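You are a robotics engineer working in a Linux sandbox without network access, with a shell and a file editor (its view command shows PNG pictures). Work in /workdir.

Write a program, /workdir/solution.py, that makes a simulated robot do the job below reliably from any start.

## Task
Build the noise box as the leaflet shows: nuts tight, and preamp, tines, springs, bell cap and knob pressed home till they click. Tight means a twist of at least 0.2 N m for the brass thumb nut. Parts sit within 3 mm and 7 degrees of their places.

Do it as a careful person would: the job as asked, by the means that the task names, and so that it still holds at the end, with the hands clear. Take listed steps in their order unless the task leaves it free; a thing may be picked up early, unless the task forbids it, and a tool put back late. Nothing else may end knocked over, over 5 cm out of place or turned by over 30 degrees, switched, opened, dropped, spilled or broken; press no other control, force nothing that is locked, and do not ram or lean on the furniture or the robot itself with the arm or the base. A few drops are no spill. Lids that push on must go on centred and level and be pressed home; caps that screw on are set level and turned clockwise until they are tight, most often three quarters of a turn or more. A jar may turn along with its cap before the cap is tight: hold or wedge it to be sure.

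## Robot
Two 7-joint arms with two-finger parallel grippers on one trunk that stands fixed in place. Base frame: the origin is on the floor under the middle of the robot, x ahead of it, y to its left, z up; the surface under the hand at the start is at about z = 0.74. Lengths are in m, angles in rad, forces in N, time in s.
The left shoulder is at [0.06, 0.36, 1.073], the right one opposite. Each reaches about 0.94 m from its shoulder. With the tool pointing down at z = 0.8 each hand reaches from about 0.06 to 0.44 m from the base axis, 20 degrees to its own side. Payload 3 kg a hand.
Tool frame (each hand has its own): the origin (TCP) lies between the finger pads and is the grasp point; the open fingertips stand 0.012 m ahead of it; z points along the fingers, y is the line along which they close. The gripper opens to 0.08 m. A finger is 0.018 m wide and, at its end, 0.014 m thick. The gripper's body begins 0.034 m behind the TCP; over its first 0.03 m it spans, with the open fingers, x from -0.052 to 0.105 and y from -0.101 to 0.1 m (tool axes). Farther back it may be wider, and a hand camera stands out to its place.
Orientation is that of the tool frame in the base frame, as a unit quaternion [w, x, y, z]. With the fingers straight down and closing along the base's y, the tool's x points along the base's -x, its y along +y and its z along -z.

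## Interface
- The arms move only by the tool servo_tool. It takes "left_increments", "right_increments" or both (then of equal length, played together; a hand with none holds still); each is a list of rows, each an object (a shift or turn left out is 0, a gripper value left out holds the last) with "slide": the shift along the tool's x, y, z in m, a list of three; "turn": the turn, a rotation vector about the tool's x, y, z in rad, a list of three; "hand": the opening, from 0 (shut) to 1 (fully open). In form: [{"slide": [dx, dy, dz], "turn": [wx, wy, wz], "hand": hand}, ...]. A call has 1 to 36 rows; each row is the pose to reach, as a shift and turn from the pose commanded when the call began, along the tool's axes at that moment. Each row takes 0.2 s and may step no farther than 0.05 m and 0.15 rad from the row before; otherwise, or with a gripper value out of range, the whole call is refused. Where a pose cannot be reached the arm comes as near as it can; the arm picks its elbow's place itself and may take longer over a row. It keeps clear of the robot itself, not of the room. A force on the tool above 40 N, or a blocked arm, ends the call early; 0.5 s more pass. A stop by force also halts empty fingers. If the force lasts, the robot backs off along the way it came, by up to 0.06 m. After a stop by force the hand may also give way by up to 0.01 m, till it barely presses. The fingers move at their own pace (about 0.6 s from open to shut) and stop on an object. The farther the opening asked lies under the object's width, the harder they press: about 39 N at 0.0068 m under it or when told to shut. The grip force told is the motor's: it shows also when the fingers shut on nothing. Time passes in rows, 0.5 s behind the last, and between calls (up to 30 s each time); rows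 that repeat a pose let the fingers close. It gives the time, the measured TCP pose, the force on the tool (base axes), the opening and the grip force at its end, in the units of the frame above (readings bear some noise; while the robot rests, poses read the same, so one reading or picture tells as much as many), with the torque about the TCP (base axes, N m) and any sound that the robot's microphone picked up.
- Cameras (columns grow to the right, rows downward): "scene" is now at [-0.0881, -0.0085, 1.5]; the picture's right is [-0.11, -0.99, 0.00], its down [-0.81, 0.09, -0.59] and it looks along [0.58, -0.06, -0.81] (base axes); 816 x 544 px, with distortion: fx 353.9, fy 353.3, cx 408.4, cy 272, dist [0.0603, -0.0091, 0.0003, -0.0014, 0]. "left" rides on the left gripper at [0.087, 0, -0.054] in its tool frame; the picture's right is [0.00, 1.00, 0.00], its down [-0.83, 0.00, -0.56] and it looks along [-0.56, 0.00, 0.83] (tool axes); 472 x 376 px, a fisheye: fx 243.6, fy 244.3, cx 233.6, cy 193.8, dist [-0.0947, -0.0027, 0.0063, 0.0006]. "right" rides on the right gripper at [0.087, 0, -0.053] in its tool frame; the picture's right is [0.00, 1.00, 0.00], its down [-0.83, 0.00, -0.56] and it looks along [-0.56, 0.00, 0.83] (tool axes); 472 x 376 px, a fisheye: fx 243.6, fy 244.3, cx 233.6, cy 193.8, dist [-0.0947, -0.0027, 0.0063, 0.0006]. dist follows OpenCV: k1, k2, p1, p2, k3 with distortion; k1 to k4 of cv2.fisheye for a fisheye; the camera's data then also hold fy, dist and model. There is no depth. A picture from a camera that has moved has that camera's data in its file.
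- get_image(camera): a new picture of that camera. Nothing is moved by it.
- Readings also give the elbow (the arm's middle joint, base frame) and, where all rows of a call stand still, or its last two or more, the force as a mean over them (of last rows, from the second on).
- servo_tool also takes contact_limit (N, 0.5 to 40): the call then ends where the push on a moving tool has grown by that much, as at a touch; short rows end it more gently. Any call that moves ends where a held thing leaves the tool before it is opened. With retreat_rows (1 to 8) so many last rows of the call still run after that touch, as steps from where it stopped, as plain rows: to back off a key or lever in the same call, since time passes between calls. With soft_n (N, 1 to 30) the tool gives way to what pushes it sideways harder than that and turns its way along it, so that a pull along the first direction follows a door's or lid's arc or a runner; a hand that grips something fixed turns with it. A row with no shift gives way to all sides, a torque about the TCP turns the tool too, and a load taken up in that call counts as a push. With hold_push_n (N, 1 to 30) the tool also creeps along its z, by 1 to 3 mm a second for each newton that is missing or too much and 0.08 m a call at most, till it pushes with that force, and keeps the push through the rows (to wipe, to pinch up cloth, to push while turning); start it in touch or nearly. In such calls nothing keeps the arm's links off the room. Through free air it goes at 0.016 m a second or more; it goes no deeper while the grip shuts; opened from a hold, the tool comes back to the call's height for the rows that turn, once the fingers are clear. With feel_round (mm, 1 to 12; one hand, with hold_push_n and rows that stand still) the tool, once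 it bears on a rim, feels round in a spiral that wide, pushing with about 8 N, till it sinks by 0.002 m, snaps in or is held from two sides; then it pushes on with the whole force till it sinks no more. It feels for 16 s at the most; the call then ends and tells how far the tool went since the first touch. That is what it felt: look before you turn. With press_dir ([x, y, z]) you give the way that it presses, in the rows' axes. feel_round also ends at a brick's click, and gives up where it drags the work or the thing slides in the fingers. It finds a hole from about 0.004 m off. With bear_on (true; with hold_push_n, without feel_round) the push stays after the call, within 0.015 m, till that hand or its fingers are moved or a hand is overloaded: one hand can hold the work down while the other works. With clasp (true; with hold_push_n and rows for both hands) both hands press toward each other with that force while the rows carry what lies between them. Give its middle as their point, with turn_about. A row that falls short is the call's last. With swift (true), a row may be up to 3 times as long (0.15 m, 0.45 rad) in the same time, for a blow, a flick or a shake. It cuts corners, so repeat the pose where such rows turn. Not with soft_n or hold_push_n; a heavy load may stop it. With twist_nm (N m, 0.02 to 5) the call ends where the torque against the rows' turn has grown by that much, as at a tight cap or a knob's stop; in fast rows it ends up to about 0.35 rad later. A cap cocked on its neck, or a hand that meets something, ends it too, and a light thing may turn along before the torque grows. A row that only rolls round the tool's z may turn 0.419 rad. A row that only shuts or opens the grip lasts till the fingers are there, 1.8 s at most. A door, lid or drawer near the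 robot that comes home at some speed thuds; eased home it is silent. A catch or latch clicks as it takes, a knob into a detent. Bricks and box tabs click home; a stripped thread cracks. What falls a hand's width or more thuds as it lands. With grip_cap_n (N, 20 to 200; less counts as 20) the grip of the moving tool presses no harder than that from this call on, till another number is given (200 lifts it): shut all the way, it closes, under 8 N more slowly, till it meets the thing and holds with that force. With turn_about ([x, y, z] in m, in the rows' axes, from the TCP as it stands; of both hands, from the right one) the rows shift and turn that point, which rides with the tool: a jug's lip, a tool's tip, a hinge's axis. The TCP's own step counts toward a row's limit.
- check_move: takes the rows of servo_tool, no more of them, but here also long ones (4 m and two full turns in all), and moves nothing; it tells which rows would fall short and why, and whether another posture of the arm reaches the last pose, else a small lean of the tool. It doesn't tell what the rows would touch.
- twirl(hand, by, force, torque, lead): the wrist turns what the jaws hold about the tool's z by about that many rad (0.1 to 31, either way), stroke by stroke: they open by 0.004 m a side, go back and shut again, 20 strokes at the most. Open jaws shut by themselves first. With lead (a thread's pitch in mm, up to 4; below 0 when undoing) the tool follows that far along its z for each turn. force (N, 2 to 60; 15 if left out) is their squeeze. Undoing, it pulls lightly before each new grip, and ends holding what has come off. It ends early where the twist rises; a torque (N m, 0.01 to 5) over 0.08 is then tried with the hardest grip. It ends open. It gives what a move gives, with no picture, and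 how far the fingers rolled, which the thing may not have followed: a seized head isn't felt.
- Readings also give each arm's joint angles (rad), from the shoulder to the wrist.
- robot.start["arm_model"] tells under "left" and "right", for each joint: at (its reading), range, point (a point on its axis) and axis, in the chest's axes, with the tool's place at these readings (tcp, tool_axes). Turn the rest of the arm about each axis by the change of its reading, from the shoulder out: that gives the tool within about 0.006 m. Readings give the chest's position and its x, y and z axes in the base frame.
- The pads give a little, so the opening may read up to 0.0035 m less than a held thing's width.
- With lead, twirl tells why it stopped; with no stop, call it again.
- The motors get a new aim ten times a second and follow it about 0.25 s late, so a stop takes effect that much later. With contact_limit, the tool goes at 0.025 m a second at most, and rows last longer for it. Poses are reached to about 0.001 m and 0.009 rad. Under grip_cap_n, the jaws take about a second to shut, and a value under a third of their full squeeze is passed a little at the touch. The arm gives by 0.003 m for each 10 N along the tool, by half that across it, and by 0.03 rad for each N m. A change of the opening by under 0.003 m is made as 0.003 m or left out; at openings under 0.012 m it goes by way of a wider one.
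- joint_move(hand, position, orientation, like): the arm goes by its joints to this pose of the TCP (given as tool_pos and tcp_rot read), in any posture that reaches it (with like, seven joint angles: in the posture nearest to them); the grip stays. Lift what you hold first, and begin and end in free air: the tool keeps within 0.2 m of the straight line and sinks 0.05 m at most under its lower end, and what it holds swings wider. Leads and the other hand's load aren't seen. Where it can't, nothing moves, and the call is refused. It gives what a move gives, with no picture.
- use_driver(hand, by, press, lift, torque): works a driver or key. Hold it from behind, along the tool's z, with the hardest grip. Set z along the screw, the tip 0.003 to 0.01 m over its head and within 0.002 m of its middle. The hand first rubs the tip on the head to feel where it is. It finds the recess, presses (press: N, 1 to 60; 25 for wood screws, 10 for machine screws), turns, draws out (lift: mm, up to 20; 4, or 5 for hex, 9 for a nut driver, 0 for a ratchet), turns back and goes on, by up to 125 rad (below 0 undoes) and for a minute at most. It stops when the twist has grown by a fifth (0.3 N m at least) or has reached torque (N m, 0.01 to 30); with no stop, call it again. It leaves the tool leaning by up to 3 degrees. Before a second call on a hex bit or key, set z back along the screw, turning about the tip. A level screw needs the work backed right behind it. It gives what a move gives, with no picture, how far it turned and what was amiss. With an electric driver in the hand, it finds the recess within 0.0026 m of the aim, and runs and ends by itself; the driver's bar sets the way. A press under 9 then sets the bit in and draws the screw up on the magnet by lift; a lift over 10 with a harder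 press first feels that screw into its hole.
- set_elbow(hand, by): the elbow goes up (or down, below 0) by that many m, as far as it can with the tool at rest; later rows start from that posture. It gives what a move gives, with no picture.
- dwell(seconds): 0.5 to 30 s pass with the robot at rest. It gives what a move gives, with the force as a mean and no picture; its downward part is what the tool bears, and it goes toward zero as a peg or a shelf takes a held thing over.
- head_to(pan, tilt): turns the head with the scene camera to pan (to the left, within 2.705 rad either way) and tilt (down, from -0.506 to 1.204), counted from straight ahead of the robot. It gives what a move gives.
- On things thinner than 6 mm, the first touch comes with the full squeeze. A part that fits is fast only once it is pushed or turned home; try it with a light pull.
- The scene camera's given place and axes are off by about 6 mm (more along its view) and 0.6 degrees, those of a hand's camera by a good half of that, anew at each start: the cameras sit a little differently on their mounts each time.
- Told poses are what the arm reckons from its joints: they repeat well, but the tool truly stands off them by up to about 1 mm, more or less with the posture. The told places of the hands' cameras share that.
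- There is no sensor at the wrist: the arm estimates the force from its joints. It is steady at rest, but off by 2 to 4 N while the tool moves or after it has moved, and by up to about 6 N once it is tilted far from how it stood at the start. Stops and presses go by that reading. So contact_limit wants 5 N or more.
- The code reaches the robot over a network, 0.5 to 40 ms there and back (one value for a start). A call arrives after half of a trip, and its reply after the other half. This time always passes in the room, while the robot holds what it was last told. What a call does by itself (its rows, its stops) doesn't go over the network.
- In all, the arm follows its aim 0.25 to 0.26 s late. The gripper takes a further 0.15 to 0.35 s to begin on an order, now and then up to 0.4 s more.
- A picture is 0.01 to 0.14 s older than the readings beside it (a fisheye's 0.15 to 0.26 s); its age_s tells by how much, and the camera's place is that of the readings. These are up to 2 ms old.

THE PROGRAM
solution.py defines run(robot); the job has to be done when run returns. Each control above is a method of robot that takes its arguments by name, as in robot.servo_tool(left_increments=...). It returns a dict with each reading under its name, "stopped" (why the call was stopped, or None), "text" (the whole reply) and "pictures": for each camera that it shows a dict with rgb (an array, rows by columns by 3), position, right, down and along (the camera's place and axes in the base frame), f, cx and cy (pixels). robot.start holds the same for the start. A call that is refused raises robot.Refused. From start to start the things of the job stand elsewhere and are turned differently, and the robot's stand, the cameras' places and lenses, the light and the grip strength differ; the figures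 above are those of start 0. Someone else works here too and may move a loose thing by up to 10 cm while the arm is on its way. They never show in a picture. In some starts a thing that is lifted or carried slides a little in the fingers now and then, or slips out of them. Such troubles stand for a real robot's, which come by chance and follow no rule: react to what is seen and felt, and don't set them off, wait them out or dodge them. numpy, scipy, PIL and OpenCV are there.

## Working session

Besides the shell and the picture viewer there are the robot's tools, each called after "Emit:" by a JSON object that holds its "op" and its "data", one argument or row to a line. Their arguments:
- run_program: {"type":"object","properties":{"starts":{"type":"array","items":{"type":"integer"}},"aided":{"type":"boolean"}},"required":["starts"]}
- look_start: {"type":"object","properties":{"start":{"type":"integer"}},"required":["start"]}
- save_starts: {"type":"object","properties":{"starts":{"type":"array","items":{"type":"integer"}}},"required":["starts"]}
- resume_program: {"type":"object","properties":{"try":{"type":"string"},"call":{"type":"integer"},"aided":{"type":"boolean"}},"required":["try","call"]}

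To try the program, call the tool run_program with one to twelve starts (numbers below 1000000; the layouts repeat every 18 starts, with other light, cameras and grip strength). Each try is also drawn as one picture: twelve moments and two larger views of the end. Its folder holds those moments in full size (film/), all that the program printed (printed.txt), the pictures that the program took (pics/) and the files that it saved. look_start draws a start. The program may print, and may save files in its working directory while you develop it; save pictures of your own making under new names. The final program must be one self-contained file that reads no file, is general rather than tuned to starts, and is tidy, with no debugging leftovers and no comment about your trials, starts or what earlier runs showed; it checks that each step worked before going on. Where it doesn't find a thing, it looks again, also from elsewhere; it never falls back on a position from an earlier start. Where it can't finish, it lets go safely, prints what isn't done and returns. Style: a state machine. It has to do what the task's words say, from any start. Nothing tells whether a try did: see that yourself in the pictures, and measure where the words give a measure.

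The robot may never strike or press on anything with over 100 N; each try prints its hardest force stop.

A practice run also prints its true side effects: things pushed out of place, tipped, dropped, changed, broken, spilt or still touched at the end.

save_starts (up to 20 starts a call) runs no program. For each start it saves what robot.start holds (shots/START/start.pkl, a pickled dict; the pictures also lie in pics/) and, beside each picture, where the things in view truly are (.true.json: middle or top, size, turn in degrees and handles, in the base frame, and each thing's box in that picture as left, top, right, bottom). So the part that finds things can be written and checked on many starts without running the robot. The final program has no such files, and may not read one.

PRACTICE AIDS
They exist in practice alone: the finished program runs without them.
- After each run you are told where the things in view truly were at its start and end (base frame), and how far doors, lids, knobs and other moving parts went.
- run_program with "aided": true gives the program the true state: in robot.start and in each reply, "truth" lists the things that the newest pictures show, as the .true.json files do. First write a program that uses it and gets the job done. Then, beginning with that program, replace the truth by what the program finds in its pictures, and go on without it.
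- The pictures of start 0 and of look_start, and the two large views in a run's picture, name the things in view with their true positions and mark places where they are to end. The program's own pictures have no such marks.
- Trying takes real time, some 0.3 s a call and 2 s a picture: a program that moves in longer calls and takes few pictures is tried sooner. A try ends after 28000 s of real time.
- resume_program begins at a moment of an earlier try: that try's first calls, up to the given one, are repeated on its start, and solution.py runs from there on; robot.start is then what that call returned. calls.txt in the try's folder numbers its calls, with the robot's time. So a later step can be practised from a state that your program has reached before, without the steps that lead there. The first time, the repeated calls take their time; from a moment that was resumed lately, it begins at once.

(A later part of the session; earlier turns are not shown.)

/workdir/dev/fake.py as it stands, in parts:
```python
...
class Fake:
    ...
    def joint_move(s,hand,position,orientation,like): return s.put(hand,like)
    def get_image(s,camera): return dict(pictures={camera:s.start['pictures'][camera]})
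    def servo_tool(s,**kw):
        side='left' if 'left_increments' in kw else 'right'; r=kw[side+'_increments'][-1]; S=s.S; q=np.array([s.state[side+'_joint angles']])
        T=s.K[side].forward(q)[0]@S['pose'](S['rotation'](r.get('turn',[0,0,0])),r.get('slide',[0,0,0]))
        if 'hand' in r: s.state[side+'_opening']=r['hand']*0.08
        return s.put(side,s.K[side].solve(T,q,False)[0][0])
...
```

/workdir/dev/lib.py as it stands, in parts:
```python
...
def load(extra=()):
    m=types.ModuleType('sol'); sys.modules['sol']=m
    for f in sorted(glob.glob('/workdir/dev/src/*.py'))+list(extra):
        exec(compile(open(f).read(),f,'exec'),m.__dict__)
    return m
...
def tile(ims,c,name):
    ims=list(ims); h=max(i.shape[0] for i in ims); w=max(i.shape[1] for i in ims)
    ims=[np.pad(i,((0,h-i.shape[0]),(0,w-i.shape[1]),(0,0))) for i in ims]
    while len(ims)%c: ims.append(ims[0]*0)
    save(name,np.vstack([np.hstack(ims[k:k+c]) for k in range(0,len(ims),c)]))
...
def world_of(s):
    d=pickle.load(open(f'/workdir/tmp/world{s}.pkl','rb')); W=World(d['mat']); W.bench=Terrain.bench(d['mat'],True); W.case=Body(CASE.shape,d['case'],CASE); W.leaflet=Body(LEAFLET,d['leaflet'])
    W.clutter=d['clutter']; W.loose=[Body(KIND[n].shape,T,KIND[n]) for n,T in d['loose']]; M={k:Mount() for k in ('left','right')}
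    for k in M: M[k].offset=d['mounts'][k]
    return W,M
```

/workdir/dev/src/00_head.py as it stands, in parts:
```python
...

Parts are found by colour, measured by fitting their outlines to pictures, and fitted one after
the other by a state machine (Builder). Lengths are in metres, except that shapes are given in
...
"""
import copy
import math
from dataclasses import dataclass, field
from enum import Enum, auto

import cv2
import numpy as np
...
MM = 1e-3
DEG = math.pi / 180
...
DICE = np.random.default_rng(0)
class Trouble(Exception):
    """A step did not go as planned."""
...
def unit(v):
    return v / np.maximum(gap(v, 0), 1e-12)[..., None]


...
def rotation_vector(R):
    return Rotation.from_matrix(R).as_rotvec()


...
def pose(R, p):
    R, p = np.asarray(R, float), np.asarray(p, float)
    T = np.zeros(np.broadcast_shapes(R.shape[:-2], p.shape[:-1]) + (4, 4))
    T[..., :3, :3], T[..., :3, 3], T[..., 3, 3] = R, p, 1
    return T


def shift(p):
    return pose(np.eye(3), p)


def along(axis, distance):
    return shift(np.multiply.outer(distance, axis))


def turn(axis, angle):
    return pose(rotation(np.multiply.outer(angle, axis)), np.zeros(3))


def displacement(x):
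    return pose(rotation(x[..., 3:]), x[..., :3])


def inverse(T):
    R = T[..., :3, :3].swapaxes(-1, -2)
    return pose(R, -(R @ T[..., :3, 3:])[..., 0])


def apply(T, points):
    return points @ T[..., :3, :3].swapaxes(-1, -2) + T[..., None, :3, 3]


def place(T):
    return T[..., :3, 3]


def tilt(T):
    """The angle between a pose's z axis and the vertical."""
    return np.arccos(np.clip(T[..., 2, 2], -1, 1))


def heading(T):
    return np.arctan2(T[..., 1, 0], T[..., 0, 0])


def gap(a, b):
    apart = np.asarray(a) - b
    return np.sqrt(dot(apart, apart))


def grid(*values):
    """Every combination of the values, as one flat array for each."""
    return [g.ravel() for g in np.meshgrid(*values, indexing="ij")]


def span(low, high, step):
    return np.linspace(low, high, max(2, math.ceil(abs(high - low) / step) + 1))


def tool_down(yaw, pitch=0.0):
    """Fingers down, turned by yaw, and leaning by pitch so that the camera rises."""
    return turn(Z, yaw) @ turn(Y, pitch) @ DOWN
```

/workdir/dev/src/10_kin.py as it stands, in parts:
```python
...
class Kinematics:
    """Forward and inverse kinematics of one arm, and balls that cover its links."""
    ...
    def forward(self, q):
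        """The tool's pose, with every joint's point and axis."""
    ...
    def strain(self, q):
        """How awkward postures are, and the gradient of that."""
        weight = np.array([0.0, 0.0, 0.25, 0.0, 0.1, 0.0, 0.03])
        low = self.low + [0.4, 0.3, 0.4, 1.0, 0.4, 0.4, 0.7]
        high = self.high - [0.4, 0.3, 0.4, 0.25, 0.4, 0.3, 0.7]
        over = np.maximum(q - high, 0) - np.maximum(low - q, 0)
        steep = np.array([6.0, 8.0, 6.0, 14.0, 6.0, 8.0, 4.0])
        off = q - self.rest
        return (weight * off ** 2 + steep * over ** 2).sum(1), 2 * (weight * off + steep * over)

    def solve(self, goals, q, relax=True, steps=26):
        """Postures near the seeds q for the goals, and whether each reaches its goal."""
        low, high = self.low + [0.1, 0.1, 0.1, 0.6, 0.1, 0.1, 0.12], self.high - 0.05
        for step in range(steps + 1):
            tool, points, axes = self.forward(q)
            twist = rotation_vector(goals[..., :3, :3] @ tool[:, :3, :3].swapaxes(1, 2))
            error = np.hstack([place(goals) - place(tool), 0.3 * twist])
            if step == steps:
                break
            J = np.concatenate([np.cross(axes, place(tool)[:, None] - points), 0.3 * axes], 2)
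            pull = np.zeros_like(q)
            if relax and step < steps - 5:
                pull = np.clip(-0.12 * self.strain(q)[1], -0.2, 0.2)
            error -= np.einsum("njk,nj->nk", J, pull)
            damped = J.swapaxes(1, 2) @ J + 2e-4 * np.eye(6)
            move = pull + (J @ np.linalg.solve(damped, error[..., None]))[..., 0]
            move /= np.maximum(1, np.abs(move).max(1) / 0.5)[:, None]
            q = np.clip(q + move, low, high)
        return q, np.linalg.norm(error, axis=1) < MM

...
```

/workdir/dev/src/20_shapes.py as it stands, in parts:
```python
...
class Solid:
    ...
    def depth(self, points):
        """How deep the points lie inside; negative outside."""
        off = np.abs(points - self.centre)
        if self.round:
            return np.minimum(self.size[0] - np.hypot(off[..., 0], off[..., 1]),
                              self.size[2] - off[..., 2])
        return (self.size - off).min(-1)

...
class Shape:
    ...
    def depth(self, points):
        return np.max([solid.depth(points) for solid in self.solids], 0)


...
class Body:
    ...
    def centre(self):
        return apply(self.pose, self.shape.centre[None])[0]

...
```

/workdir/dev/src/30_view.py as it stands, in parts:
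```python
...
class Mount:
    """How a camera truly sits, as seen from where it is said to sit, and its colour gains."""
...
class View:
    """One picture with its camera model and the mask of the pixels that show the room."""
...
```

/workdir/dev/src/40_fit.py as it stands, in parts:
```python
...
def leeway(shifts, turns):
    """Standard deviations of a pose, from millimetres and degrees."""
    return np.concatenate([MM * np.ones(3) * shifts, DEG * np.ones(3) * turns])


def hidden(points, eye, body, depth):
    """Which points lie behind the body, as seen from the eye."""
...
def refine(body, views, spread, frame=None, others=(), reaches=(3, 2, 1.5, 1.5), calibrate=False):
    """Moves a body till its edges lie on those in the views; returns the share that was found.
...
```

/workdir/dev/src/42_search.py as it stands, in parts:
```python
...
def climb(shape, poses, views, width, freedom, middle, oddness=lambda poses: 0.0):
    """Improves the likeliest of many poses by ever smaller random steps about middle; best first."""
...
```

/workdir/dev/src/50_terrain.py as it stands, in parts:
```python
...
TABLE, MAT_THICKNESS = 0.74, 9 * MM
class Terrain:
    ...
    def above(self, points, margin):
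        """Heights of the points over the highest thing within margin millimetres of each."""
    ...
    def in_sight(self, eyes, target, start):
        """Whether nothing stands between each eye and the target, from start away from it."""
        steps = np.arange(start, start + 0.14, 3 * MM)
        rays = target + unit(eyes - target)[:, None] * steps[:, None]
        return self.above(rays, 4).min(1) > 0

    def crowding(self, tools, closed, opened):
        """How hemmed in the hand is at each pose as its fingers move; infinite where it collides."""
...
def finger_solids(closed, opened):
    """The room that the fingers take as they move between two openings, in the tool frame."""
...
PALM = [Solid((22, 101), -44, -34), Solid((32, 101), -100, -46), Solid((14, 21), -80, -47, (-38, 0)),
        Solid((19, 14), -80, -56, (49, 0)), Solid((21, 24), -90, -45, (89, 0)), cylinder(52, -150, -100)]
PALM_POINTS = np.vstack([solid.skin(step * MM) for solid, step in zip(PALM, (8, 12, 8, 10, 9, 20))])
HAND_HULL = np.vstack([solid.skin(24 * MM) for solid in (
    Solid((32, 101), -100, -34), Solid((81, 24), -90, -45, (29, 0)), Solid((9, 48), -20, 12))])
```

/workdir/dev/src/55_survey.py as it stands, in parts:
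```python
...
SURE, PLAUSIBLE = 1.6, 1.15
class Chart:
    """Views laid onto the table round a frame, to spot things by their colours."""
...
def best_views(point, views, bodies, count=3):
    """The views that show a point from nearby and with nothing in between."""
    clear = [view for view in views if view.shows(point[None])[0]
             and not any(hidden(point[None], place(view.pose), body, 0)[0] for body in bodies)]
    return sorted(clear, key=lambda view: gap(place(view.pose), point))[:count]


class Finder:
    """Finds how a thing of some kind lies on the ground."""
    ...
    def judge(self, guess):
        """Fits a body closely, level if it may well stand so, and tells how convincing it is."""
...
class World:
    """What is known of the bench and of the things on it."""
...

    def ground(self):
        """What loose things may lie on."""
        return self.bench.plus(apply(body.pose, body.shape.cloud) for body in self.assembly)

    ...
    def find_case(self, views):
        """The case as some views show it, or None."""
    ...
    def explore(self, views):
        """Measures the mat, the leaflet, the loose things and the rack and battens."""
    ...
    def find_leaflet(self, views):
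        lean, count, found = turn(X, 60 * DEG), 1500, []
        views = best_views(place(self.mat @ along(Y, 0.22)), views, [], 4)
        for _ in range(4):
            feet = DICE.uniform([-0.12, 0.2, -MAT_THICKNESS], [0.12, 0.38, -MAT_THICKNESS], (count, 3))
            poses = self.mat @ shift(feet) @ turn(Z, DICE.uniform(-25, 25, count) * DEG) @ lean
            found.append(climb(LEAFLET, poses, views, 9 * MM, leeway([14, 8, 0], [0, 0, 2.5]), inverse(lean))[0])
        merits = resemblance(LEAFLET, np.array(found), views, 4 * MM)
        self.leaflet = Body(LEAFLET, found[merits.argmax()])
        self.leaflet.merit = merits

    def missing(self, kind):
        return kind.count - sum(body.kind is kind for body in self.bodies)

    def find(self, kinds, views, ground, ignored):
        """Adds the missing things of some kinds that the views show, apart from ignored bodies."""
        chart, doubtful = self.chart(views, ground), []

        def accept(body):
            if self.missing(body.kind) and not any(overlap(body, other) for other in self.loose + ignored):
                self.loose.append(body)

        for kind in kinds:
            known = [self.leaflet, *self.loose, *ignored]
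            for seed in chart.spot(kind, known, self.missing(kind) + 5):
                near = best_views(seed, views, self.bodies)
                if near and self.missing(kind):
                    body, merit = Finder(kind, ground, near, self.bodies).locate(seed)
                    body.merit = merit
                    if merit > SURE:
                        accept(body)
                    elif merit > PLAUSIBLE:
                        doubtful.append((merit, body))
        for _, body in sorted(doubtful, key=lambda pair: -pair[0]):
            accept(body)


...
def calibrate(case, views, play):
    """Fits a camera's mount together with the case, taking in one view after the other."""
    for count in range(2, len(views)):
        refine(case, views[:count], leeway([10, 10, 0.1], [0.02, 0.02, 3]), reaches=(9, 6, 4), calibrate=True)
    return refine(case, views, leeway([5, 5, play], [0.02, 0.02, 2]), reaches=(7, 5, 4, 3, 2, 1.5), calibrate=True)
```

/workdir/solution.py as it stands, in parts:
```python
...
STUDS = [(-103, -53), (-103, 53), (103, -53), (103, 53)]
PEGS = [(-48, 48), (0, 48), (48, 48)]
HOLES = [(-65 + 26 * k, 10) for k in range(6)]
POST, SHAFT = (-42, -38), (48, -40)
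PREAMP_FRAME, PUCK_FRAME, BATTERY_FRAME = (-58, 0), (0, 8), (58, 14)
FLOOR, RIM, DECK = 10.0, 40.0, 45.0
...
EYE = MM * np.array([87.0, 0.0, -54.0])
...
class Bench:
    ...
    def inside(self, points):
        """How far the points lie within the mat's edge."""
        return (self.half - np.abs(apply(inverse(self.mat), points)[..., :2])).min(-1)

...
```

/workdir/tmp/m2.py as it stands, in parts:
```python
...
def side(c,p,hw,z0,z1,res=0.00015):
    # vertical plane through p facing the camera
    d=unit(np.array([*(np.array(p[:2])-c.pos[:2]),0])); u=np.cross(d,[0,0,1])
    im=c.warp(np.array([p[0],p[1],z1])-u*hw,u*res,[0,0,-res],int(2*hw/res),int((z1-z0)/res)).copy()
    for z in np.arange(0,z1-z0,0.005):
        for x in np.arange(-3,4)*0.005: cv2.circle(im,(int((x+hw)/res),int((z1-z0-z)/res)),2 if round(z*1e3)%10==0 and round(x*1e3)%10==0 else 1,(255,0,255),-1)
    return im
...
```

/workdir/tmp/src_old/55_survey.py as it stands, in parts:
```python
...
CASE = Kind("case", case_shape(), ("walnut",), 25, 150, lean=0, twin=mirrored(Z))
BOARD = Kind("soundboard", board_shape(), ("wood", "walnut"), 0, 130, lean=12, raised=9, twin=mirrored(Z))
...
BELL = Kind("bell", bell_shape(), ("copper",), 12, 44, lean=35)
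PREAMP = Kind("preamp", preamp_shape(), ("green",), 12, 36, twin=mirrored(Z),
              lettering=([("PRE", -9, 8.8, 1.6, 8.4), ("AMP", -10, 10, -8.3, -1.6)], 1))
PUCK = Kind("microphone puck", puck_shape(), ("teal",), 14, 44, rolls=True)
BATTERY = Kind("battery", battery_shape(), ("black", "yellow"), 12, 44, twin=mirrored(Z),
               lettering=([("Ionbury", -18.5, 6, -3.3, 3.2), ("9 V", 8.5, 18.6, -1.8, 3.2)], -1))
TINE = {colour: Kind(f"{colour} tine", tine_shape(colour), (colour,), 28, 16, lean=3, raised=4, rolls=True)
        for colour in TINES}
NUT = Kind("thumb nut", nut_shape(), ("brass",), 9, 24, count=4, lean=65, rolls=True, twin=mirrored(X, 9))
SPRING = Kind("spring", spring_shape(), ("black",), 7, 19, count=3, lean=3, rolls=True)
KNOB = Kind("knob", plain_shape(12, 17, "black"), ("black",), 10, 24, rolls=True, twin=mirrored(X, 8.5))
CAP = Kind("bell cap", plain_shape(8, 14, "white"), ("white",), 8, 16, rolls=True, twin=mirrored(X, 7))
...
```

```bash
cd /workdir/dev && python3 - <<'E'
def sub(f,a,b):
    t=open(f).read(); assert a in t,(f,a); open(f,'w').write(t.replace(a,b))
sub('src/10_kin.py',"low, high = self.low + [0.1, 0.1, 0.1, 0.6, 0.1, 0.1, 0.12], self.high - 0.05","low, high = self.low + [0.1, 0.1, 0.1, 0.7, 0.1, 0.15, 0.2], self.high - [0.1, 0.1, 0.1, 0.2, 0.1, 0.1, 0.2]")
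sub('src/10_kin.py',"high = self.high - [0.4, 0.3, 0.4, 0.25, 0.4, 0.3, 0.7]","high = self.high - [0.4, 0.3, 0.4, 0.35, 0.4, 0.3, 0.7]")
sub('src/00_head.py',"import copy\nimport math\nfrom dataclasses import dataclass, field\n","import copy\nimport functools\nimport itertools\nimport math\nfrom dataclasses import dataclass\n")
sub('src/55_survey.py','''    def missing(self, kind):''','''    def track(self, views):
        """Follows the case, which may slide, and the soundboard on it, with all that they bear."""
        board = [body for body in self.fitted if body.kind is BOARD]
        for host, reach in [(body, 4) for body in board] + [(self.case, 0.6 if board else 4)]:
            before = host.pose
            share = refine(host, views, leeway([reach, reach, 0.1], [0.02, 0.02, reach / 2]), others=self.bodies,
                           reaches=(6, 4, 3, 2, 1.5, 1.5)[3 * (reach < 1):])
            if reach > 1:
                for body in self.assembly:
                    body.pose = body.pose if body is host else host.pose @ inverse(before) @ body.pose
                followed = share
        return followed

    def missing(self, kind):''')
E
cat > src/60_arm.py <<'E'


# ----------------------------------------------------------------------------------------- arms

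class Arm:
    """One arm: its readings, its camera, and moves that keep clear of the terrain."""

    OPEN, STIFFNESS = 0.08, 2900.0

    def __init__(self, robot, side):
        self.robot, self.side, self.mount = robot, side, Mount()
        self.kinematics = Kinematics(robot.start, side)
        outward = 1 if side == "left" else -1
        self.parking = np.array([0.4 * outward, -0.75, 0, 2.2, 0, 1.2, self.kinematics.rest[6]])
        self.other, self.load, self.clicked = None, np.zeros((0, 3)), False
        self.read(robot.start)
        self.last_free = self.q

    def read(self, reply):
        w, x, y, z = reply[f"{self.side}_tcp_rot"]
        self.tool = pose(Rotation.from_quat([x, y, z, w]).as_matrix(), reply[f"{self.side}_tool_pos"])
        self.q = np.array(reply[f"{self.side}_joint angles"])
        self.force = np.array(reply[f"{self.side}_contact_force"])
        self.opening = reply[f"{self.side}_opening"]
        self.stopped = reply.get("stopped") or ""
        self.clicked |= any(sound in str(reply.get("heard")) for sound in ("snap", "click"))
        self.short = any("out of reach" in key for key in reply)

    def look(self):
        self.read(self.robot.dwell(seconds=0.5))
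        picture = self.robot.get_image(camera=self.side)["pictures"][self.side]
        return View(picture, self.mount, self.tool, self.opening)

    def play(self, rows, **options):
        self.read(self.robot.servo_tool(**{f"{self.side}_increments": rows}, **options))

    def slide(self, goal, step=0.04, opening=None, **options):
        """Moves the tool in a straight line; tells whether it got there without a stop."""
        change = inverse(self.tool) @ goal
        slide, twist = place(change), rotation_vector(change[:3, :3])
        count = min(36, max(1, math.ceil(max(gap(slide, 0) / step, gap(twist, 0) / 0.14))))
        hand = {} if opening is None else {"hand": min(1.0, opening / self.OPEN)}
        self.play([{"slide": (slide * k / count).tolist(), "turn": (twist * k / count).tolist(), **hand}
                   for k in range(1, count + 1)], **options)
        return not self.stopped and not self.short

    def go(self, goal, **options):
        if not self.slide(goal, **options) and (self.stopped or gap(place(self.tool), place(goal)) > 0.005):
            raise Trouble(self.stopped or f"the {self.side} arm falls short")

    def rise(self, height, **options):
        self.go(along(Z, height) @ self.tool, **options)

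    def lower(self, height):
        """Sinks slowly by a height or till it touches."""
        if not self.slide(along(Z, -height) @ self.tool, 2 * MM, contact_limit=7) and "as was asked" not in self.stopped:
            raise Trouble(self.stopped or f"the {self.side} arm falls short")

    def press(self, force, **options):
        """Pushes straight down, and takes the push off again."""
        self.play([{"slide": [0, 0, 0]}] * 6, hold_push_n=force, press_dir=(-self.tool[2, :3]).tolist(), **options)
        if self.force[2] > 5:
            self.slide(along(Z, self.force[2] / self.STIFFNESS) @ self.tool, 5 * MM)

    def roll(self, angle, opening, **options):
        """Sets the fingers, then turns the hand about its axis."""
        count = math.ceil(abs(angle) / 0.41)
        self.play([{"turn": [0, 0, angle * k / count], "hand": opening / self.OPEN} for k in range(count + 1)],
                  **options)

    def grip(self, opening, **options):
        self.play([{"hand": min(1.0, opening / self.OPEN)}], **options)

    def swing(self, q):
        """Goes to a posture by the joints."""
        goal = self.kinematics.forward(q[None])[0][0]
        x, y, z, w = Rotation.from_matrix(goal[:3, :3]).as_quat().tolist()
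        self.read(self.robot.joint_move(hand=self.side, position=place(goal).tolist(),
                                        orientation=[w, x, y, z], like=q.tolist()))
        if self.stopped:
            raise Trouble(self.stopped)
        self.last_free = self.q

    def back_out(self):
        """Gets the hand up from wherever it is stuck."""
        if not self.slide(along(Z, 0.05) @ self.tool, 0.01) and "blocked" in self.stopped:
            self.swing(self.last_free)

    @property
    def parked(self):
        return np.abs(self.q - self.parking)[:6].max() < 0.35

    def room(self, q, terrain, other):
        """The least gap between the arm's links and the robot or the terrain."""
        balls = self.kinematics.balls(q)
        room = self.kinematics.room(balls, self.other.kinematics.balls(other[None]))
        return np.minimum(room, (terrain.above(balls[:, 6:12], 72) - 0.075).min(1))

    def postures(self, goals, terrain, lift=0.0):
        """The best posture for each goal that also allows a lift, and its cost."""
        kinematics, count = self.kinematics, len(goals)
        seeds = np.vstack([kinematics.seeds(goals, swivel) for swivel in (0.0, 0.8, -0.8)])
        goals = np.tile(goals, (3, 1, 1))
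        q, reached = kinematics.solve(goals, seeds)
        high, lifted = kinematics.solve(along(Z, lift) @ goals, q, False, 5)
        room = np.minimum(*(self.room(k, terrain, self.other.parking) for k in (q, high)))
        cost = np.maximum(kinematics.strain(q)[0], kinematics.strain(high)[0])
        cost += 20 * np.maximum(0.03 - room, 0) + 0.04 * np.abs(q - self.q).max(1)
        cost = np.where(reached & lifted & (room > 0), cost, np.inf).reshape(3, count)
        return q.reshape(3, count, 7)[cost.argmin(0), np.arange(count)], cost.min(0) + 0.1 * (not self.other.parked)

    def best_posture(self, goals, costs, terrain, lift=0.0):
        """The cheapest of the goals to reach: its cost, the goal and the posture."""
        keep = np.argsort(costs)[:60]
        q, strain = self.postures(goals[keep], terrain, lift)
        best = np.argmin(costs[keep] + strain)
        return costs[keep][best] + strain[best], goals[keep][best], q[best]

    def way_is_clear(self, postures, terrain, margin):
        path = np.vstack([np.linspace(a, b, 4 + int(np.abs(b - a).max() / 0.06))
                          for a, b in zip(postures, postures[1:])])
        points = apply(self.kinematics.forward(path)[0], np.vstack([HAND_HULL, self.load]))
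        room = self.room(path, terrain, self.other.q)
        return terrain.above(points, margin).min() > 0.7 * margin * MM and room.min() > min(room[0], 0) - 0.01

    def raised(self, q):
        """Heights by which the tool can rise from a posture, with the postures there."""
        heights = np.array([0, 0.03, 0.06, 0.1, 0.14, 0.2])
        goals = along(Z, heights) @ self.kinematics.forward(q[None])[0]
        high, reached = self.kinematics.solve(goals, np.tile(q, (len(heights), 1)), False, 10)
        return [(0.0, q)] + list(zip(heights[1:][reached[1:]], high[1:][reached[1:]]))

    def route(self, q, terrain):
        """The lowest clear way to a posture: the rise at first, postures to pass, and the descent."""
        high = self.kinematics.rest - [0, 0.45, 0, 0.1, 0, -0.1, 0]
        ways = itertools.product(self.raised(self.q), ([], [high], [self.parking]), self.raised(q))
        ways = sorted(ways, key=lambda way: way[0][0] + way[2][0] + 0.25 * len(way[1]))
        for margin, ((rise, first), stations, (descent, last)) in itertools.product((24, 14), ways):
            if self.way_is_clear([first, *stations, last], terrain, margin):
                return rise, [*stations, last], descent
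        raise Trouble(f"the {self.side} arm finds no way")

    def travel(self, q, terrain, goal=None):
        """Brings the arm to a posture by a way that is clear, and the tool to the goal under it."""
        if q is not self.parking:
            self.other.park(terrain)
        rise, postures, descent = self.route(q, terrain)
        if rise:
            self.rise(rise)
        for posture in postures:
            self.swing(posture)
        if descent or goal is not None:
            self.go(along(Z, -descent) @ self.tool if goal is None else goal, contact_limit=None)

    def park(self, terrain):
        if not self.parked:
            self.travel(self.parking, terrain)
E
sed -i 's/ if goal is None else goal, contact_limit=None)/ if goal is None else goal)/' src/60_arm.py
cat > src/70_plan.py <<'E'


# ------------------------------------------------------------------------------------- planning

HOVER, FINGER_GAP = 0.05, 0.011
SPINS = turn(Z, np.arange(24) * 15 * DEG)


@dataclass
class Grips:
    """Ways to hold a part that differ only by a shift: tool poses in its frame, and their costs."""

    tools: np.ndarray
    costs: np.ndarray
    width: float


@dataclass
class Grasp:
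    """How an arm is to take a part; relay if it has to be set down and taken again."""

    cost: float
    arm: Arm
    tool: np.ndarray
    q: np.ndarray
    width: float
    relay: bool


@functools.cache
def grips_of(kind):
    families = []
    for hold in kind.holds:
        height, aside = grid(span(hold.low - 6, hold.high + 6, 1.5), [0, -4, 4, -8, 8])
        line = MM * np.outer(np.arange(hold.low + 0.5, hold.high), Z)
        hand = PALM + finger_solids((hold.width + 5) * MM, (hold.width + 5) * MM)
        near = kind.shape.hull[np.abs(kind.shape.hull[:, 0]) < 0.07]
        for yaw, pitch in itertools.product(hold.yaws, range(-170, 181, 10)):
            if abs(pitch) > 30 and not kind.tumbles:
                continue
            tools = shift(MM * np.stack([aside, 0 * aside, height], 1)) @ tool_down(0.0, pitch * DEG)
            x, _, z = np.moveaxis(apply(inverse(tools), line), -1, 0) / MM
            on_pad = (np.abs(x) < 8) & (z > -7) & (z < 11.5)
            length = on_pad.sum(1)
            costs = (0.07 * (min(len(line), 16) - length).clip(0) + 0.02 * np.abs(aside)
                     + 0.03 * np.abs((x * on_pad).sum(1)) / length.clip(1) + 0.003 * np.abs(z.mean(1) - 3))
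            tools = along(Y, hold.offset * MM) @ turn(Z, yaw * DEG) @ tools[length >= 6]
            points = apply(inverse(tools), near)
            clear = np.max([solid.depth(points).max(1) for solid in hand], 0) < -2 * MM
            if clear.any():
                families.append(Grips(tools[clear], costs[length >= 6][clear], hold.width * MM))
    return families


def spun(kind, T):
    """All the poses that are as good as the given one."""
    return T @ SPINS if kind.round else T[None]


def lean_cost(tools):
    return 0.35 * ((math.pi - tilt(tools)) / (30 * DEG)) ** 2


def set_down_pitch(kind, held):
    """The pitch of the tool at which a held part is best let go on flat ground, and its cost."""
    pitches = np.arange(-55, 56, 2.5) * DEG
    tools = tool_down(0.0, pitches)
    floor = apply(tools @ held, kind.shape.tips)[..., 2].min(1)
    fingers = apply(tools, MM * np.array([[-9, 0, 12], [9, 0, 12]]))[..., 2].min(1)
    clear = np.minimum(fingers - 2.5 * MM, apply(tools, PALM_POINTS)[..., 2].min(1) - 5 * MM) > floor
    lean = tilt(tools @ held) / DEG
    costs = np.select([lean <= kind.tipping, np.abs(lean - 92) < 20], [lean / 50, 3 + np.abs(lean - 90) / 40], 8 + lean / 50)
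    costs = np.where(clear, costs + 0.5 * lean_cost(tools), np.inf)
    return pitches[costs.argmin()], costs.min()


def plan_grasp(part, seat, arms, world):
    """The best way to take a part so that it can go to its seat, or be set down on the way."""
    kind, terrain = part.kind, world.terrain(without=part)
    start = part.pose
    if kind.round:
        x, y, _ = (Z if tilt(start) > 3 * DEG else world.mat[:3, 0]) @ start[:3, :3]
        start = start @ turn(Z, math.atan2(y, x))
    starts, seats = spun(kind, start), spun(kind, seat)
    options = []
    for grips in grips_of(kind):
        tool = grips.tools[grips.costs.argmin()]
        bound = grips.costs.min() + lean_cost(starts @ tool).min()
        direct = lean_cost(seat @ tool)
        options += [(bound + direct + 3 * (direct > 0.4), grips, False), (bound + 1.6, grips, True)]
    best = None
    for bound, grips, relay in sorted(options, key=lambda option: option[0]):
        if bound > (best.cost - 0.25 if best else 7):
            break
        takes = reach_costs(starts, grips, arms, terrain)
        if relay:
            limit = 8 if tilt(start) > 125 * DEG else 3
            after = np.array([set_down_pitch(kind, inverse(tool))[1] for tool in grips.tools])
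            afters = [np.where(after < limit, after + 1.6, np.inf)] * len(arms)
        else:
            afters = [costs.min(1) + 3 * (lean_cost(seat @ grips.tools) > 0.4)
                      for costs, _ in reach_costs(seats, grips, arms, terrain)]
        for arm, (costs, q), after in zip(arms, takes, afters):
            costs = costs + (grips.costs + after)[:, None]
            grip, spin = np.unravel_index(costs.argmin(), costs.shape)
            if costs.min() < (best.cost if best else np.inf):
                best = Grasp(costs.min(), arm, starts[spin] @ grips.tools[grip], q[spin], grips.width, relay)
    return best


def reach_costs(poses, grips, arms, terrain):
    """For each arm, the cost of every grip on a part at every pose, and a posture for each pose."""
    tools = poses @ grips.tools[:, None]
    flat = tools.reshape(-1, 4, 4)
    costs = (terrain.crowding(flat, grips.width, grips.width + FINGER_GAP) + lean_cost(flat)).reshape(tools.shape[:2])
    free = np.flatnonzero(costs.min(0) < np.inf)
    results = []
    for arm in arms:
        q, strain = np.zeros((len(poses), 7)), np.full(len(poses), np.inf)
        if len(free):
            q[free], strain[free] = arm.postures(tools[costs[:, free].argmin(0), free], terrain, HOVER)
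        results.append((costs + strain, q))
    return results


def plan_set_down(kind, held, width, arm, world):
    """A tool pose and posture that put a held part on an open patch of the mat."""
    terrain = world.terrain()
    x, y = grid(span(-0.34, 0.34, 0.03), span(-0.11, 0.11, 0.03))
    spots = apply(world.mat, np.stack([x, y, 0 * x], 1))
    costs = 0.7 * gap(spots, place(arm.tool)) + sum(
        penalty * (terrain.above(spots, margin) < -MM) for margin, penalty in ((24, 9), (40, 1), (56, 0.5), (80, 0.3)))
    spots, costs = spots[np.argsort(costs)[:40]], np.sort(costs)[:40]
    tools = tool_down(np.arange(12) * 30 * DEG, set_down_pitch(kind, held)[0])
    tips = apply(tools @ held, kind.shape.tips)
    foot = tips.mean(1) * [1, 1, 0] + np.outer(tips[..., 2].min(1), Z)
    tools = (shift(spots[:, None] - foot) @ tools).reshape(-1, 4, 4)
    costs = np.repeat(costs, 12) + terrain.crowding(tools, width, width + FINGER_GAP)
    costs += 9 * (terrain.above(apply(tools @ held, kind.shape.tips), 10).min(1) < -MM)
    return arm.best_posture(tools, costs + DICE.random(len(costs)) / 10, terrain, HOVER)


def plan_sweep(nut, arms, world):
    """An arm, its tool pose and posture over a nut, and how far it can turn the nut in one stroke."""
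    terrain, options = world.terrain(without=nut), []
    tools = shift(place(nut.pose) * [1, 1, 0] + (world.case.pose[2, 3] + (DECK + 16) * MM) * Z)
    tools = tools @ tool_down(np.arange(12) * 30 * DEG)
    for arm in arms:
        cost, tool, q = arm.best_posture(tools, np.zeros(12), terrain, HOVER)
        rolls = np.arange(arm.kinematics.high[6] - 0.25, arm.kinematics.low[6] + 0.25, -0.1)
        turned = tool @ turn(Z, q[6] - rolls)
        postures = np.hstack([np.tile(q[:6], (len(rolls), 1)), rolls[:, None]])
        clear = (terrain.crowding(turned, 0.025, 0.035) < 0.5) & (arm.room(postures, terrain, arm.other.parking) > 0)
        for is_clear, run in itertools.groupby(range(len(rolls)), clear.__getitem__):
            run = list(run)
            if is_clear and len(run) > 6 and cost < np.inf:
                sweep = min(rolls[run[0]] - rolls[run[-1]], 4.9)
                options.append((cost + 2 / sweep, arm, turned[run[0]], postures[run[0]], sweep))
    if not options:
        raise Trouble("no room to turn the nut")
    return min(options, key=lambda option: option[0])[1:]


def viewpoints(target, radius, terrain, earlier):
    """Tool poses for a close look at a point from a side that earlier views lack, with costs."""
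    yaw, pitch, distance = grid(np.arange(12) * 30 * DEG, np.array([-20, 0, 18, 34]) * DEG, [0.16, 0.2, 0.26])
    sight = np.array([-0.5, 0, 0.866])
    tools = shift(target) @ tool_down(yaw, pitch) @ shift(-EYE - np.outer(distance + 0.6 * radius, sight))
    eyes = place(tools @ shift(EYE))
    costs = 4 * distance + 0.4 * np.abs(pitch - 5 * DEG) + 2.0 * ~terrain.in_sight(eyes, target, radius + 6 * MM)
    for view in earlier:
        apart = np.arccos(np.clip(unit(eyes - target) @ unit(place(view.pose) - target), -1, 1))
        costs += 1.5 * np.maximum(1 - apart / (50 * DEG), 0)
    return tools, np.where(terrain.above(apply(tools, HAND_HULL), 24).min(1) > 0.02, costs, np.inf)


def overhead(point, terrain):
    """Tool poses with the camera at a point and looking nearly straight down, with costs."""
    yaw, pitch, rise = grid(np.array([0, -20, 20, -45, 45, -90, 90, 180]) * DEG, np.array([15, 25, 34]) * DEG,
                            [0, 0.04, 0.08])
    tools = shift(point + np.outer(rise, Z)) @ tool_down(yaw, pitch) @ shift(-EYE)
    costs = 0.2 * np.abs(np.sin(yaw / 2)) + np.abs(pitch - 25 * DEG) + 8 * rise
    return tools, np.where(terrain.above(apply(tools, HAND_HULL), 24).min(1) > 0.02, costs, np.inf)
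E
cat > src/80_build.py <<'E'


# -------------------------------------------------------------------------------- state machine

@dataclass
class Job:
    """One part to fit: where it sits on its host, in millimetres, and how it goes on.

    It first meets the host entry over its seat, and is in its hole once it is lower than inside.
    """

    kind: Kind
    host: Kind
    seat: tuple
    entry: float
    inside: float
    clicks: bool = False


THREAD = 6.0
JOBS = [Job(BATTERY, CASE, (*BATTERY_FRAME, FLOOR), 5, 2.5),
        Job(PREAMP, CASE, (*PREAMP_FRAME, FLOOR), 5, 8, clicks=True),
        Job(PUCK, CASE, (*PUCK_FRAME, FLOOR), 5, 2.5),
        Job(BOARD, CASE, (0, 0, DECK), 22, 19),
        *[Job(NUT, CASE, (*STUDS[k], DECK + THREAD), 11, 7) for k in (0, 3, 2, 1)],
        *[Job(SPRING, BOARD, (*peg, 2), 9.5, 7, clicks=True) for peg in PEGS],
        *[Job(tine, BOARD, (*hole, 3.5), 14.5, 11, clicks=True) for tine, hole in zip(TINE, HOLES)],
        Job(BELL, BOARD, (*POST, 10), 13, 9),
        Job(KNOB, BOARD, (*SHAFT, 1), 10, 7.5, clicks=True),
        Job(CAP, BOARD, (*POST, 28), 9, 6.5, clicks=True)]


class State(Enum):
    SURVEY = auto()
    CHOOSE = auto()
    SEARCH = auto()
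    LOCATE = auto()
    PICK = auto()
    CARRY = auto()
    SET_DOWN = auto()
    ALIGN = auto()
    INSERT = auto()
    VERIFY = auto()
    TIGHTEN = auto()
    RECOVER = auto()
    FINISH = auto()
    DONE = auto()


class Builder:
    """The state machine. Each state is the method of its name, which returns the next state."""

    PATIENCE = 14
    STATIONS = [(-0.42, -0.11), (-0.42, 0.09), (-0.21, 0.09), (-0.21, -0.11), (0.0, -0.11),
                (0.0, 0.09), (0.21, 0.09), (0.42, 0.09), (0.42, -0.11), (0.21, -0.11)]

    def __init__(self, robot):
        self.robot = robot
        self.arms = left, right = Arm(robot, "left"), Arm(robot, "right")
        left.other, right.other = right, left
        self.arm, self.world, self.jobs = left, None, list(JOBS)
        self.part = self.held = self.width = None
        self.surveyed, self.setbacks, self.misses = False, 0, 0
        self.last_seen, self.shunned, self.mirages = None, [], []

    def run(self):
        state = State.SURVEY
        while state is not State.DONE:
            try:
                state = getattr(self, state.name.lower())()
            except (Trouble, self.robot.Refused) as trouble:
                print(f"{self.job.kind.name}, {state.name.lower()}: {trouble}")
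                self.setbacks += 1
                state = State.RECOVER if self.setbacks <= self.PATIENCE else State.FINISH

    @property
    def job(self):
        return self.jobs[0]

    @property
    def seat(self):
        host = next(body for body in self.world.assembly if body.kind is self.job.host)
        return host.pose @ shift(MM * np.array(self.job.seat))

    @property
    def height_left(self):
        """How far the held part is over its seat."""
        return (self.arm.tool @ self.held)[2, 3] - self.seat[2, 3]

    def visit(self, tools, costs, arms=None):
        """Takes a picture from the best of some tool poses, or returns None if none is in reach."""
        terrain = self.world.terrain()
        options = [(*arm.best_posture(tools, costs, terrain), arm) for arm in arms or self.arms]
        cost, _, q, arm = min(options, key=lambda option: option[0])
        if cost == np.inf:
            return None
        self.arm = arm
        arm.travel(q, terrain)
        return arm.look()

    def look_down(self, x, y, arms=None):
        return self.visit(*overhead(place(self.world.mat @ shift([x, y, 0.28])), self.world.terrain()), arms)

    def look_closely(self, body, earlier=()):
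        """Two more pictures of a body, from different sides."""
        views, terrain = list(earlier), self.world.terrain()
        for _ in range(2):
            views.append(self.visit(*viewpoints(body.centre, body.shape.radius, terrain, views)))
            if views[-1] is None:
                raise Trouble("no way to look at it")
        return views[-2:]

    # ---- finding things

    def survey(self):
        self.world, views = World(self.find_mat()), []
        for arm, stations in zip(self.arms, (self.STATIONS[:5], self.STATIONS[:4:-1])):
            seen = [view for view in (self.look_down(x, y, [arm]) for x, y in stations) if view]
            views += seen + self.calibrate_camera(arm, seen)
        self.world.explore(views)
        self.surveyed, self.setbacks = True, 0
        return State.CHOOSE

    def find_mat(self):
        picture = self.robot.start["pictures"]["scene"]
        for pan, tilt_down in ((0.0, 0.95), (-0.35, 0.95), (0.35, 0.95), (0.0, 0.7), (0.0, 1.15)):
            level = along(Z, TABLE + MAT_THICKNESS)
            mat = Chart([View(picture, Mount())], level, (0.1, 1.0), (-0.9, 0.7)).mat()
            if mat is not None:
                return mat
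            self.robot.head_to(pan=pan, tilt=tilt_down)
            picture = self.robot.get_image(camera="scene")["pictures"]["scene"]
        raise Trouble("the mat is not in sight")

    def calibrate_camera(self, arm, seen):
        """Looks at the case with the hand turned various ways, to learn how the camera sits."""
        known, terrain = self.world.case, self.world.terrain()
        case = self.world.find_case(seen)
        if case is None:
            raise Trouble("the case is not in sight")
        height = TABLE + MAT_THICKNESS if known is None else known.pose[2, 3]
        case.pose = shift([*case.pose[:2, 3], height]) @ turn(Z, heading(case.pose))
        if case.pose[:3, 0] @ self.world.mat[:3, 0] < 0:
            raise Trouble("the case seems to be turned round")
        views, over = best_views(case.centre, seen, [], 1), shift(place(case.pose) + 0.165 * Z)
        for yaw, pitch in ((0, 0), (0.7, 0), (1.5, 0), (-0.7, 0), (-1.5, 0), (0, 0.45), (0, -0.25)):
            tools = along(X, 0.12 * pitch) @ over @ tool_down(np.array([yaw]), pitch)
            views.append(self.visit(tools, np.zeros(1), [arm]))
        views = [view for view in views if view]
        if len(views) < 5 or calibrate(case, views, 0.5 if known is None else 0.1) < 0.5:
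            raise Trouble(f"the {arm.side} camera does not agree with itself")
        self.world.case = case
        return views[1:2]

    def choose(self):
        """Picks out the part for the next job: one that lies level and has given no trouble."""
        if not self.jobs:
            return State.FINISH
        parts = [body for body in self.world.loose if body.kind is self.job.kind]
        if not parts:
            return State.SEARCH
        self.part = min(parts, key=lambda body: self.shunned.count(body) + tilt(body.pose) / 2)
        return State.LOCATE

    def search(self):
        """Looks all over the bench for a part, beginning where it was last seen."""
        world, kind, views = self.world, self.job.kind, []
        stations = self.STATIONS + DICE.uniform(-0.04, 0.04, (len(self.STATIONS), 2))
        if self.last_seen is not None:
            last = apply(inverse(world.mat), self.last_seen[None])[0, :2]
            stations = [last + [0.03, 0], last - [0.05, 0.04], *stations[np.argsort(gap(stations, last))]]
        for x, y in stations:
            view = self.look_down(x, y)
            if view is not None:
                views.append(view)
                world.track([view])
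            if len(views) > 1:
                world.find([kind], views[-4:], world.ground(), self.mirages + world.lookalikes())
            if any(body.kind is kind for body in world.loose):
                return State.CHOOSE
        self.mirages, self.setbacks = [], self.setbacks + 3
        raise Trouble("it is nowhere in sight")

    def locate(self):
        """Measures the part from close by, and checks that its neighbours are where they were."""
        world, part, views = self.world, self.part, []
        self.last_seen = part.centre
        for _ in range(2):
            views += self.look_closely(part, views)
            others = [body for body in world.bodies if body is not part]
            finder = Finder(part.kind, world.ground(), views, others)
            found, merit = finder.locate(place(part.pose @ along(Z, part.kind.height * MM)), [part.pose])
            if not 0.9 < merit < 1.4:
                break
        if merit < PLAUSIBLE:
            world.loose.remove(part)
            self.mirages.append(part)
            world.find([part.kind], views, world.ground(), self.mirages + world.lookalikes())
            raise Trouble("it is not where it was")
        part.pose = found.pose
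        world.review(part, views)
        return State.PICK

    # ---- handling things

    def pick(self):
        world, part = self.world, self.part
        self.shunned.append(part)
        grasp = plan_grasp(part, self.seat, self.arms, world)
        if grasp is None:
            raise Trouble("no way to take it")
        arm = self.arm = grasp.arm
        terrain, held = world.terrain(), inverse(grasp.tool) @ part.pose
        self.hover(grasp.tool, grasp.q, terrain, opening=grasp.width + FINGER_GAP)
        level = tilt(part.pose) < DEG
        spread = leeway([1.5, 1.5, 0.15 if level else 0.4], [0.05, 0.05, 0.01 if part.kind.round else 1] if level else 1.5)
        seen = Body(part.shape, part.pose)
        if refine(seen, [arm.look()], spread, shift(part.centre), world.bodies_but(part), (4, 3, 2, 1.5)) < 0.3:
            raise Trouble("it has moved")
        part.pose = seen.pose
        tool = part.pose @ inverse(held)
        arm.go(along(Z, 0.03) @ tool)
        arm.go(tool, step=5 * MM, contact_limit=9)
        arm.grip(0.0, grip_cap_n=200)
        if not -4.5 * MM < arm.opening - grasp.width < 2 * MM or arm.opening < 2 * MM:
            arm.grip(grasp.width + FINGER_GAP)
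            raise Trouble("the fingers missed it")
        self.take(held, grasp.width)
        arm.rise(0.03, step=0.01)
        self.check_hold()
        if part.kind is BOARD:
            world.clutter.append(world.footprint(part))
        self.setbacks += grasp.relay
        return State.SET_DOWN if grasp.relay else State.CARRY

    def hover(self, tool, q, terrain, height=HOVER, opening=None):
        """Brings the tool over a pose that a posture near q reaches."""
        goal = along(Z, height) @ tool
        self.arm.travel(self.arm.kinematics.solve(goal[None], q[None], False, 10)[0][0], terrain)
        if opening is not None:
            self.arm.grip(opening)

    def take(self, held, width):
        self.world.loose.remove(self.part)
        self.held, self.width, self.misses = held, width, 0
        self.arm.load, self.arm.clicked = apply(held, self.part.shape.tips), False

    def let_go(self):
        """Opens the fingers and draws them clear; the part counts as loose where it was left."""
        self.part.pose = self.arm.tool @ self.held
        self.arm.grip(self.width + FINGER_GAP - 2 * MM)
        self.held, self.arm.load = None, self.arm.load[:0]
        self.world.loose.append(self.part)
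        self.arm.rise(HOVER, step=0.012)

    def check_hold(self):
        self.last_seen = place(self.arm.tool)
        if self.arm.opening < max(self.width - 6 * MM, 2 * MM):
            self.held, self.arm.load = None, self.arm.load[:0]
            raise Trouble("it slipped out of the fingers")

    def carry(self):
        self.check_hold()
        terrain, tools = self.world.terrain(), spun(self.job.kind, self.seat) @ inverse(self.held)
        costs = terrain.crowding(tools, self.width, self.width + FINGER_GAP - 2 * MM)
        cost, tool, q = self.arm.best_posture(tools, costs, terrain, HOVER)
        if cost == np.inf:
            return State.SET_DOWN
        self.hover(tool, q, terrain, (self.job.entry + 12) * MM)
        self.check_hold()
        return State.ALIGN

    def set_down(self):
        self.check_hold()
        cost, tool, q = plan_set_down(self.job.kind, self.held, self.width, self.arm, self.world)
        if cost == np.inf:
            raise Trouble("no place to set it down")
        self.hover(tool, q, self.world.terrain(), 0.02)
        self.check_hold()
        self.arm.lower(0.022)
        self.let_go()
        return State.LOCATE

    # ---- fitting things

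    def sight(self, touching=False):
        """Measures the host, and the part in the fingers, in one picture."""
        arm, view = self.arm, self.arm.look()
        self.check_hold()
        self.part.pose = arm.tool @ self.held
        if self.world.track([view], [self.part]) < 0.3:
            raise Trouble("the box is not where it was")
        fit_in_hand(self.part, view, touching)
        self.held = inverse(arm.tool) @ self.part.pose

    def tool_over_seat(self, height):
        seat = self.seat
        if self.job.kind.round:
            seat = seat @ turn(Z, heading(inverse(seat) @ self.arm.tool @ self.held))
        return along(Z, height * MM) @ seat @ inverse(self.held)

    def align(self):
        for _ in range(3):
            self.sight()
            off = gap(place(self.arm.tool @ self.held)[:2], place(self.seat)[:2])
            if off < 1.5 * MM and tilt(self.arm.tool @ self.held) < 2 * DEG:
                break
            self.arm.go(self.tool_over_seat(self.job.entry + 12), step=0.01)
        return State.INSERT

    def insert(self):
        arm, job = self.arm, self.job
        for step in (4 * MM, 2 * MM):
            arm.go(self.tool_over_seat(job.entry + 3), step=step)
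        arm.lower(self.height_left + 3 * MM)
        if self.height_left > job.inside * MM and self.misses % 2 and job.kind is not BELL:
            arm.press(10, feel_round=2.5)
        if self.height_left < job.inside * MM:
            for force in (22, 30) if job.clicks else (14,):
                if not arm.clicked and (job.clicks or self.height_left > 1.5 * MM):
                    arm.press(force)
        self.check_hold()
        if arm.clicked if job.clicks else self.height_left < 2.5 * MM:
            self.let_go()
            return State.VERIFY
        self.misses += 1
        if self.height_left > (job.entry - 3) * MM:
            self.held = inverse(arm.tool) @ along(Z, job.entry * MM - self.height_left) @ arm.tool @ self.held
            self.sight(touching=True)
        arm.rise((job.entry + 3) * MM - self.height_left, step=3 * MM)
        if self.misses < 4:
            return State.INSERT
        raise Trouble("it does not go in")

    def verify(self):
        """Checks that the part sits in its place now that it is let go."""
        if not self.arm.clicked and not self.sits(0.0):
            raise Trouble("it does not sit in its place")
        self.part.pose = self.seat
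        self.world.loose.remove(self.part)
        self.world.fitted.append(self.part)
        return State.TIGHTEN if self.job.kind is NUT else self.next_job()

    def sits(self, depth):
        """Whether pictures show the part on its seat, or by depth under it."""
        views = [self.arm.look()]
        for _ in range(2):
            self.world.track(views)
            seat = self.seat @ along(Z, -depth)
            body = Body(self.part.shape, seat)
            share = refine(body, views, leeway([0.7, 0.7, 3], [2, 2, 1]), others=self.world.bodies_but(self.part))
            off = inverse(seat) @ body.pose
            if share > 0.4 and gap(place(off), 0) < 2.2 * MM and tilt(off) < 5 * DEG:
                return True
            views = self.look_closely(body)
        return False

    def tighten(self):
        arm, tool, q, sweep = plan_sweep(self.part, self.arms, self.world)
        self.arm, loose, turned = arm, 0.035, 0.0
        self.hover(tool, q, self.world.terrain(), opening=loose)
        self.world.track([arm.look()])
        arm.go(pose(tool[:3, :3], place(self.seat) + (16 - THREAD) * MM * Z), step=5 * MM, contact_limit=9)
        start, tight = arm.q[6], False
        while not tight and turned < 55:
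            arm.roll(sweep, 0.0, twist_nm=0.25, grip_cap_n=20)
            if arm.opening < 0.02:
                raise Trouble("the fingers missed the nut")
            stiff, turned = bool(arm.stopped), turned + start - arm.q[6]
            arm.roll(arm.q[6] - start + 0.3 * stiff, loose)
            if stiff:
                arm.read(self.robot.twirl(hand=arm.side, by=0.6, lead=1.0, torque=0.35))
                tight, turned = "rose to the torque" in arm.stopped, turned + 0.6
                if not tight:
                    arm.roll(arm.q[6] - start, loose)
        arm.rise(HOVER, step=0.012)
        if not tight or not self.sits(THREAD * MM):
            raise Trouble("the nut is not tight")
        self.part.pose = self.seat @ along(Z, -THREAD * MM)
        return self.next_job()

    def next_job(self):
        self.jobs.pop(0)
        self.part = self.last_seen = None
        self.setbacks, self.shunned, self.mirages = 0, [], []
        return State.CHOOSE

    # ---- getting out of trouble

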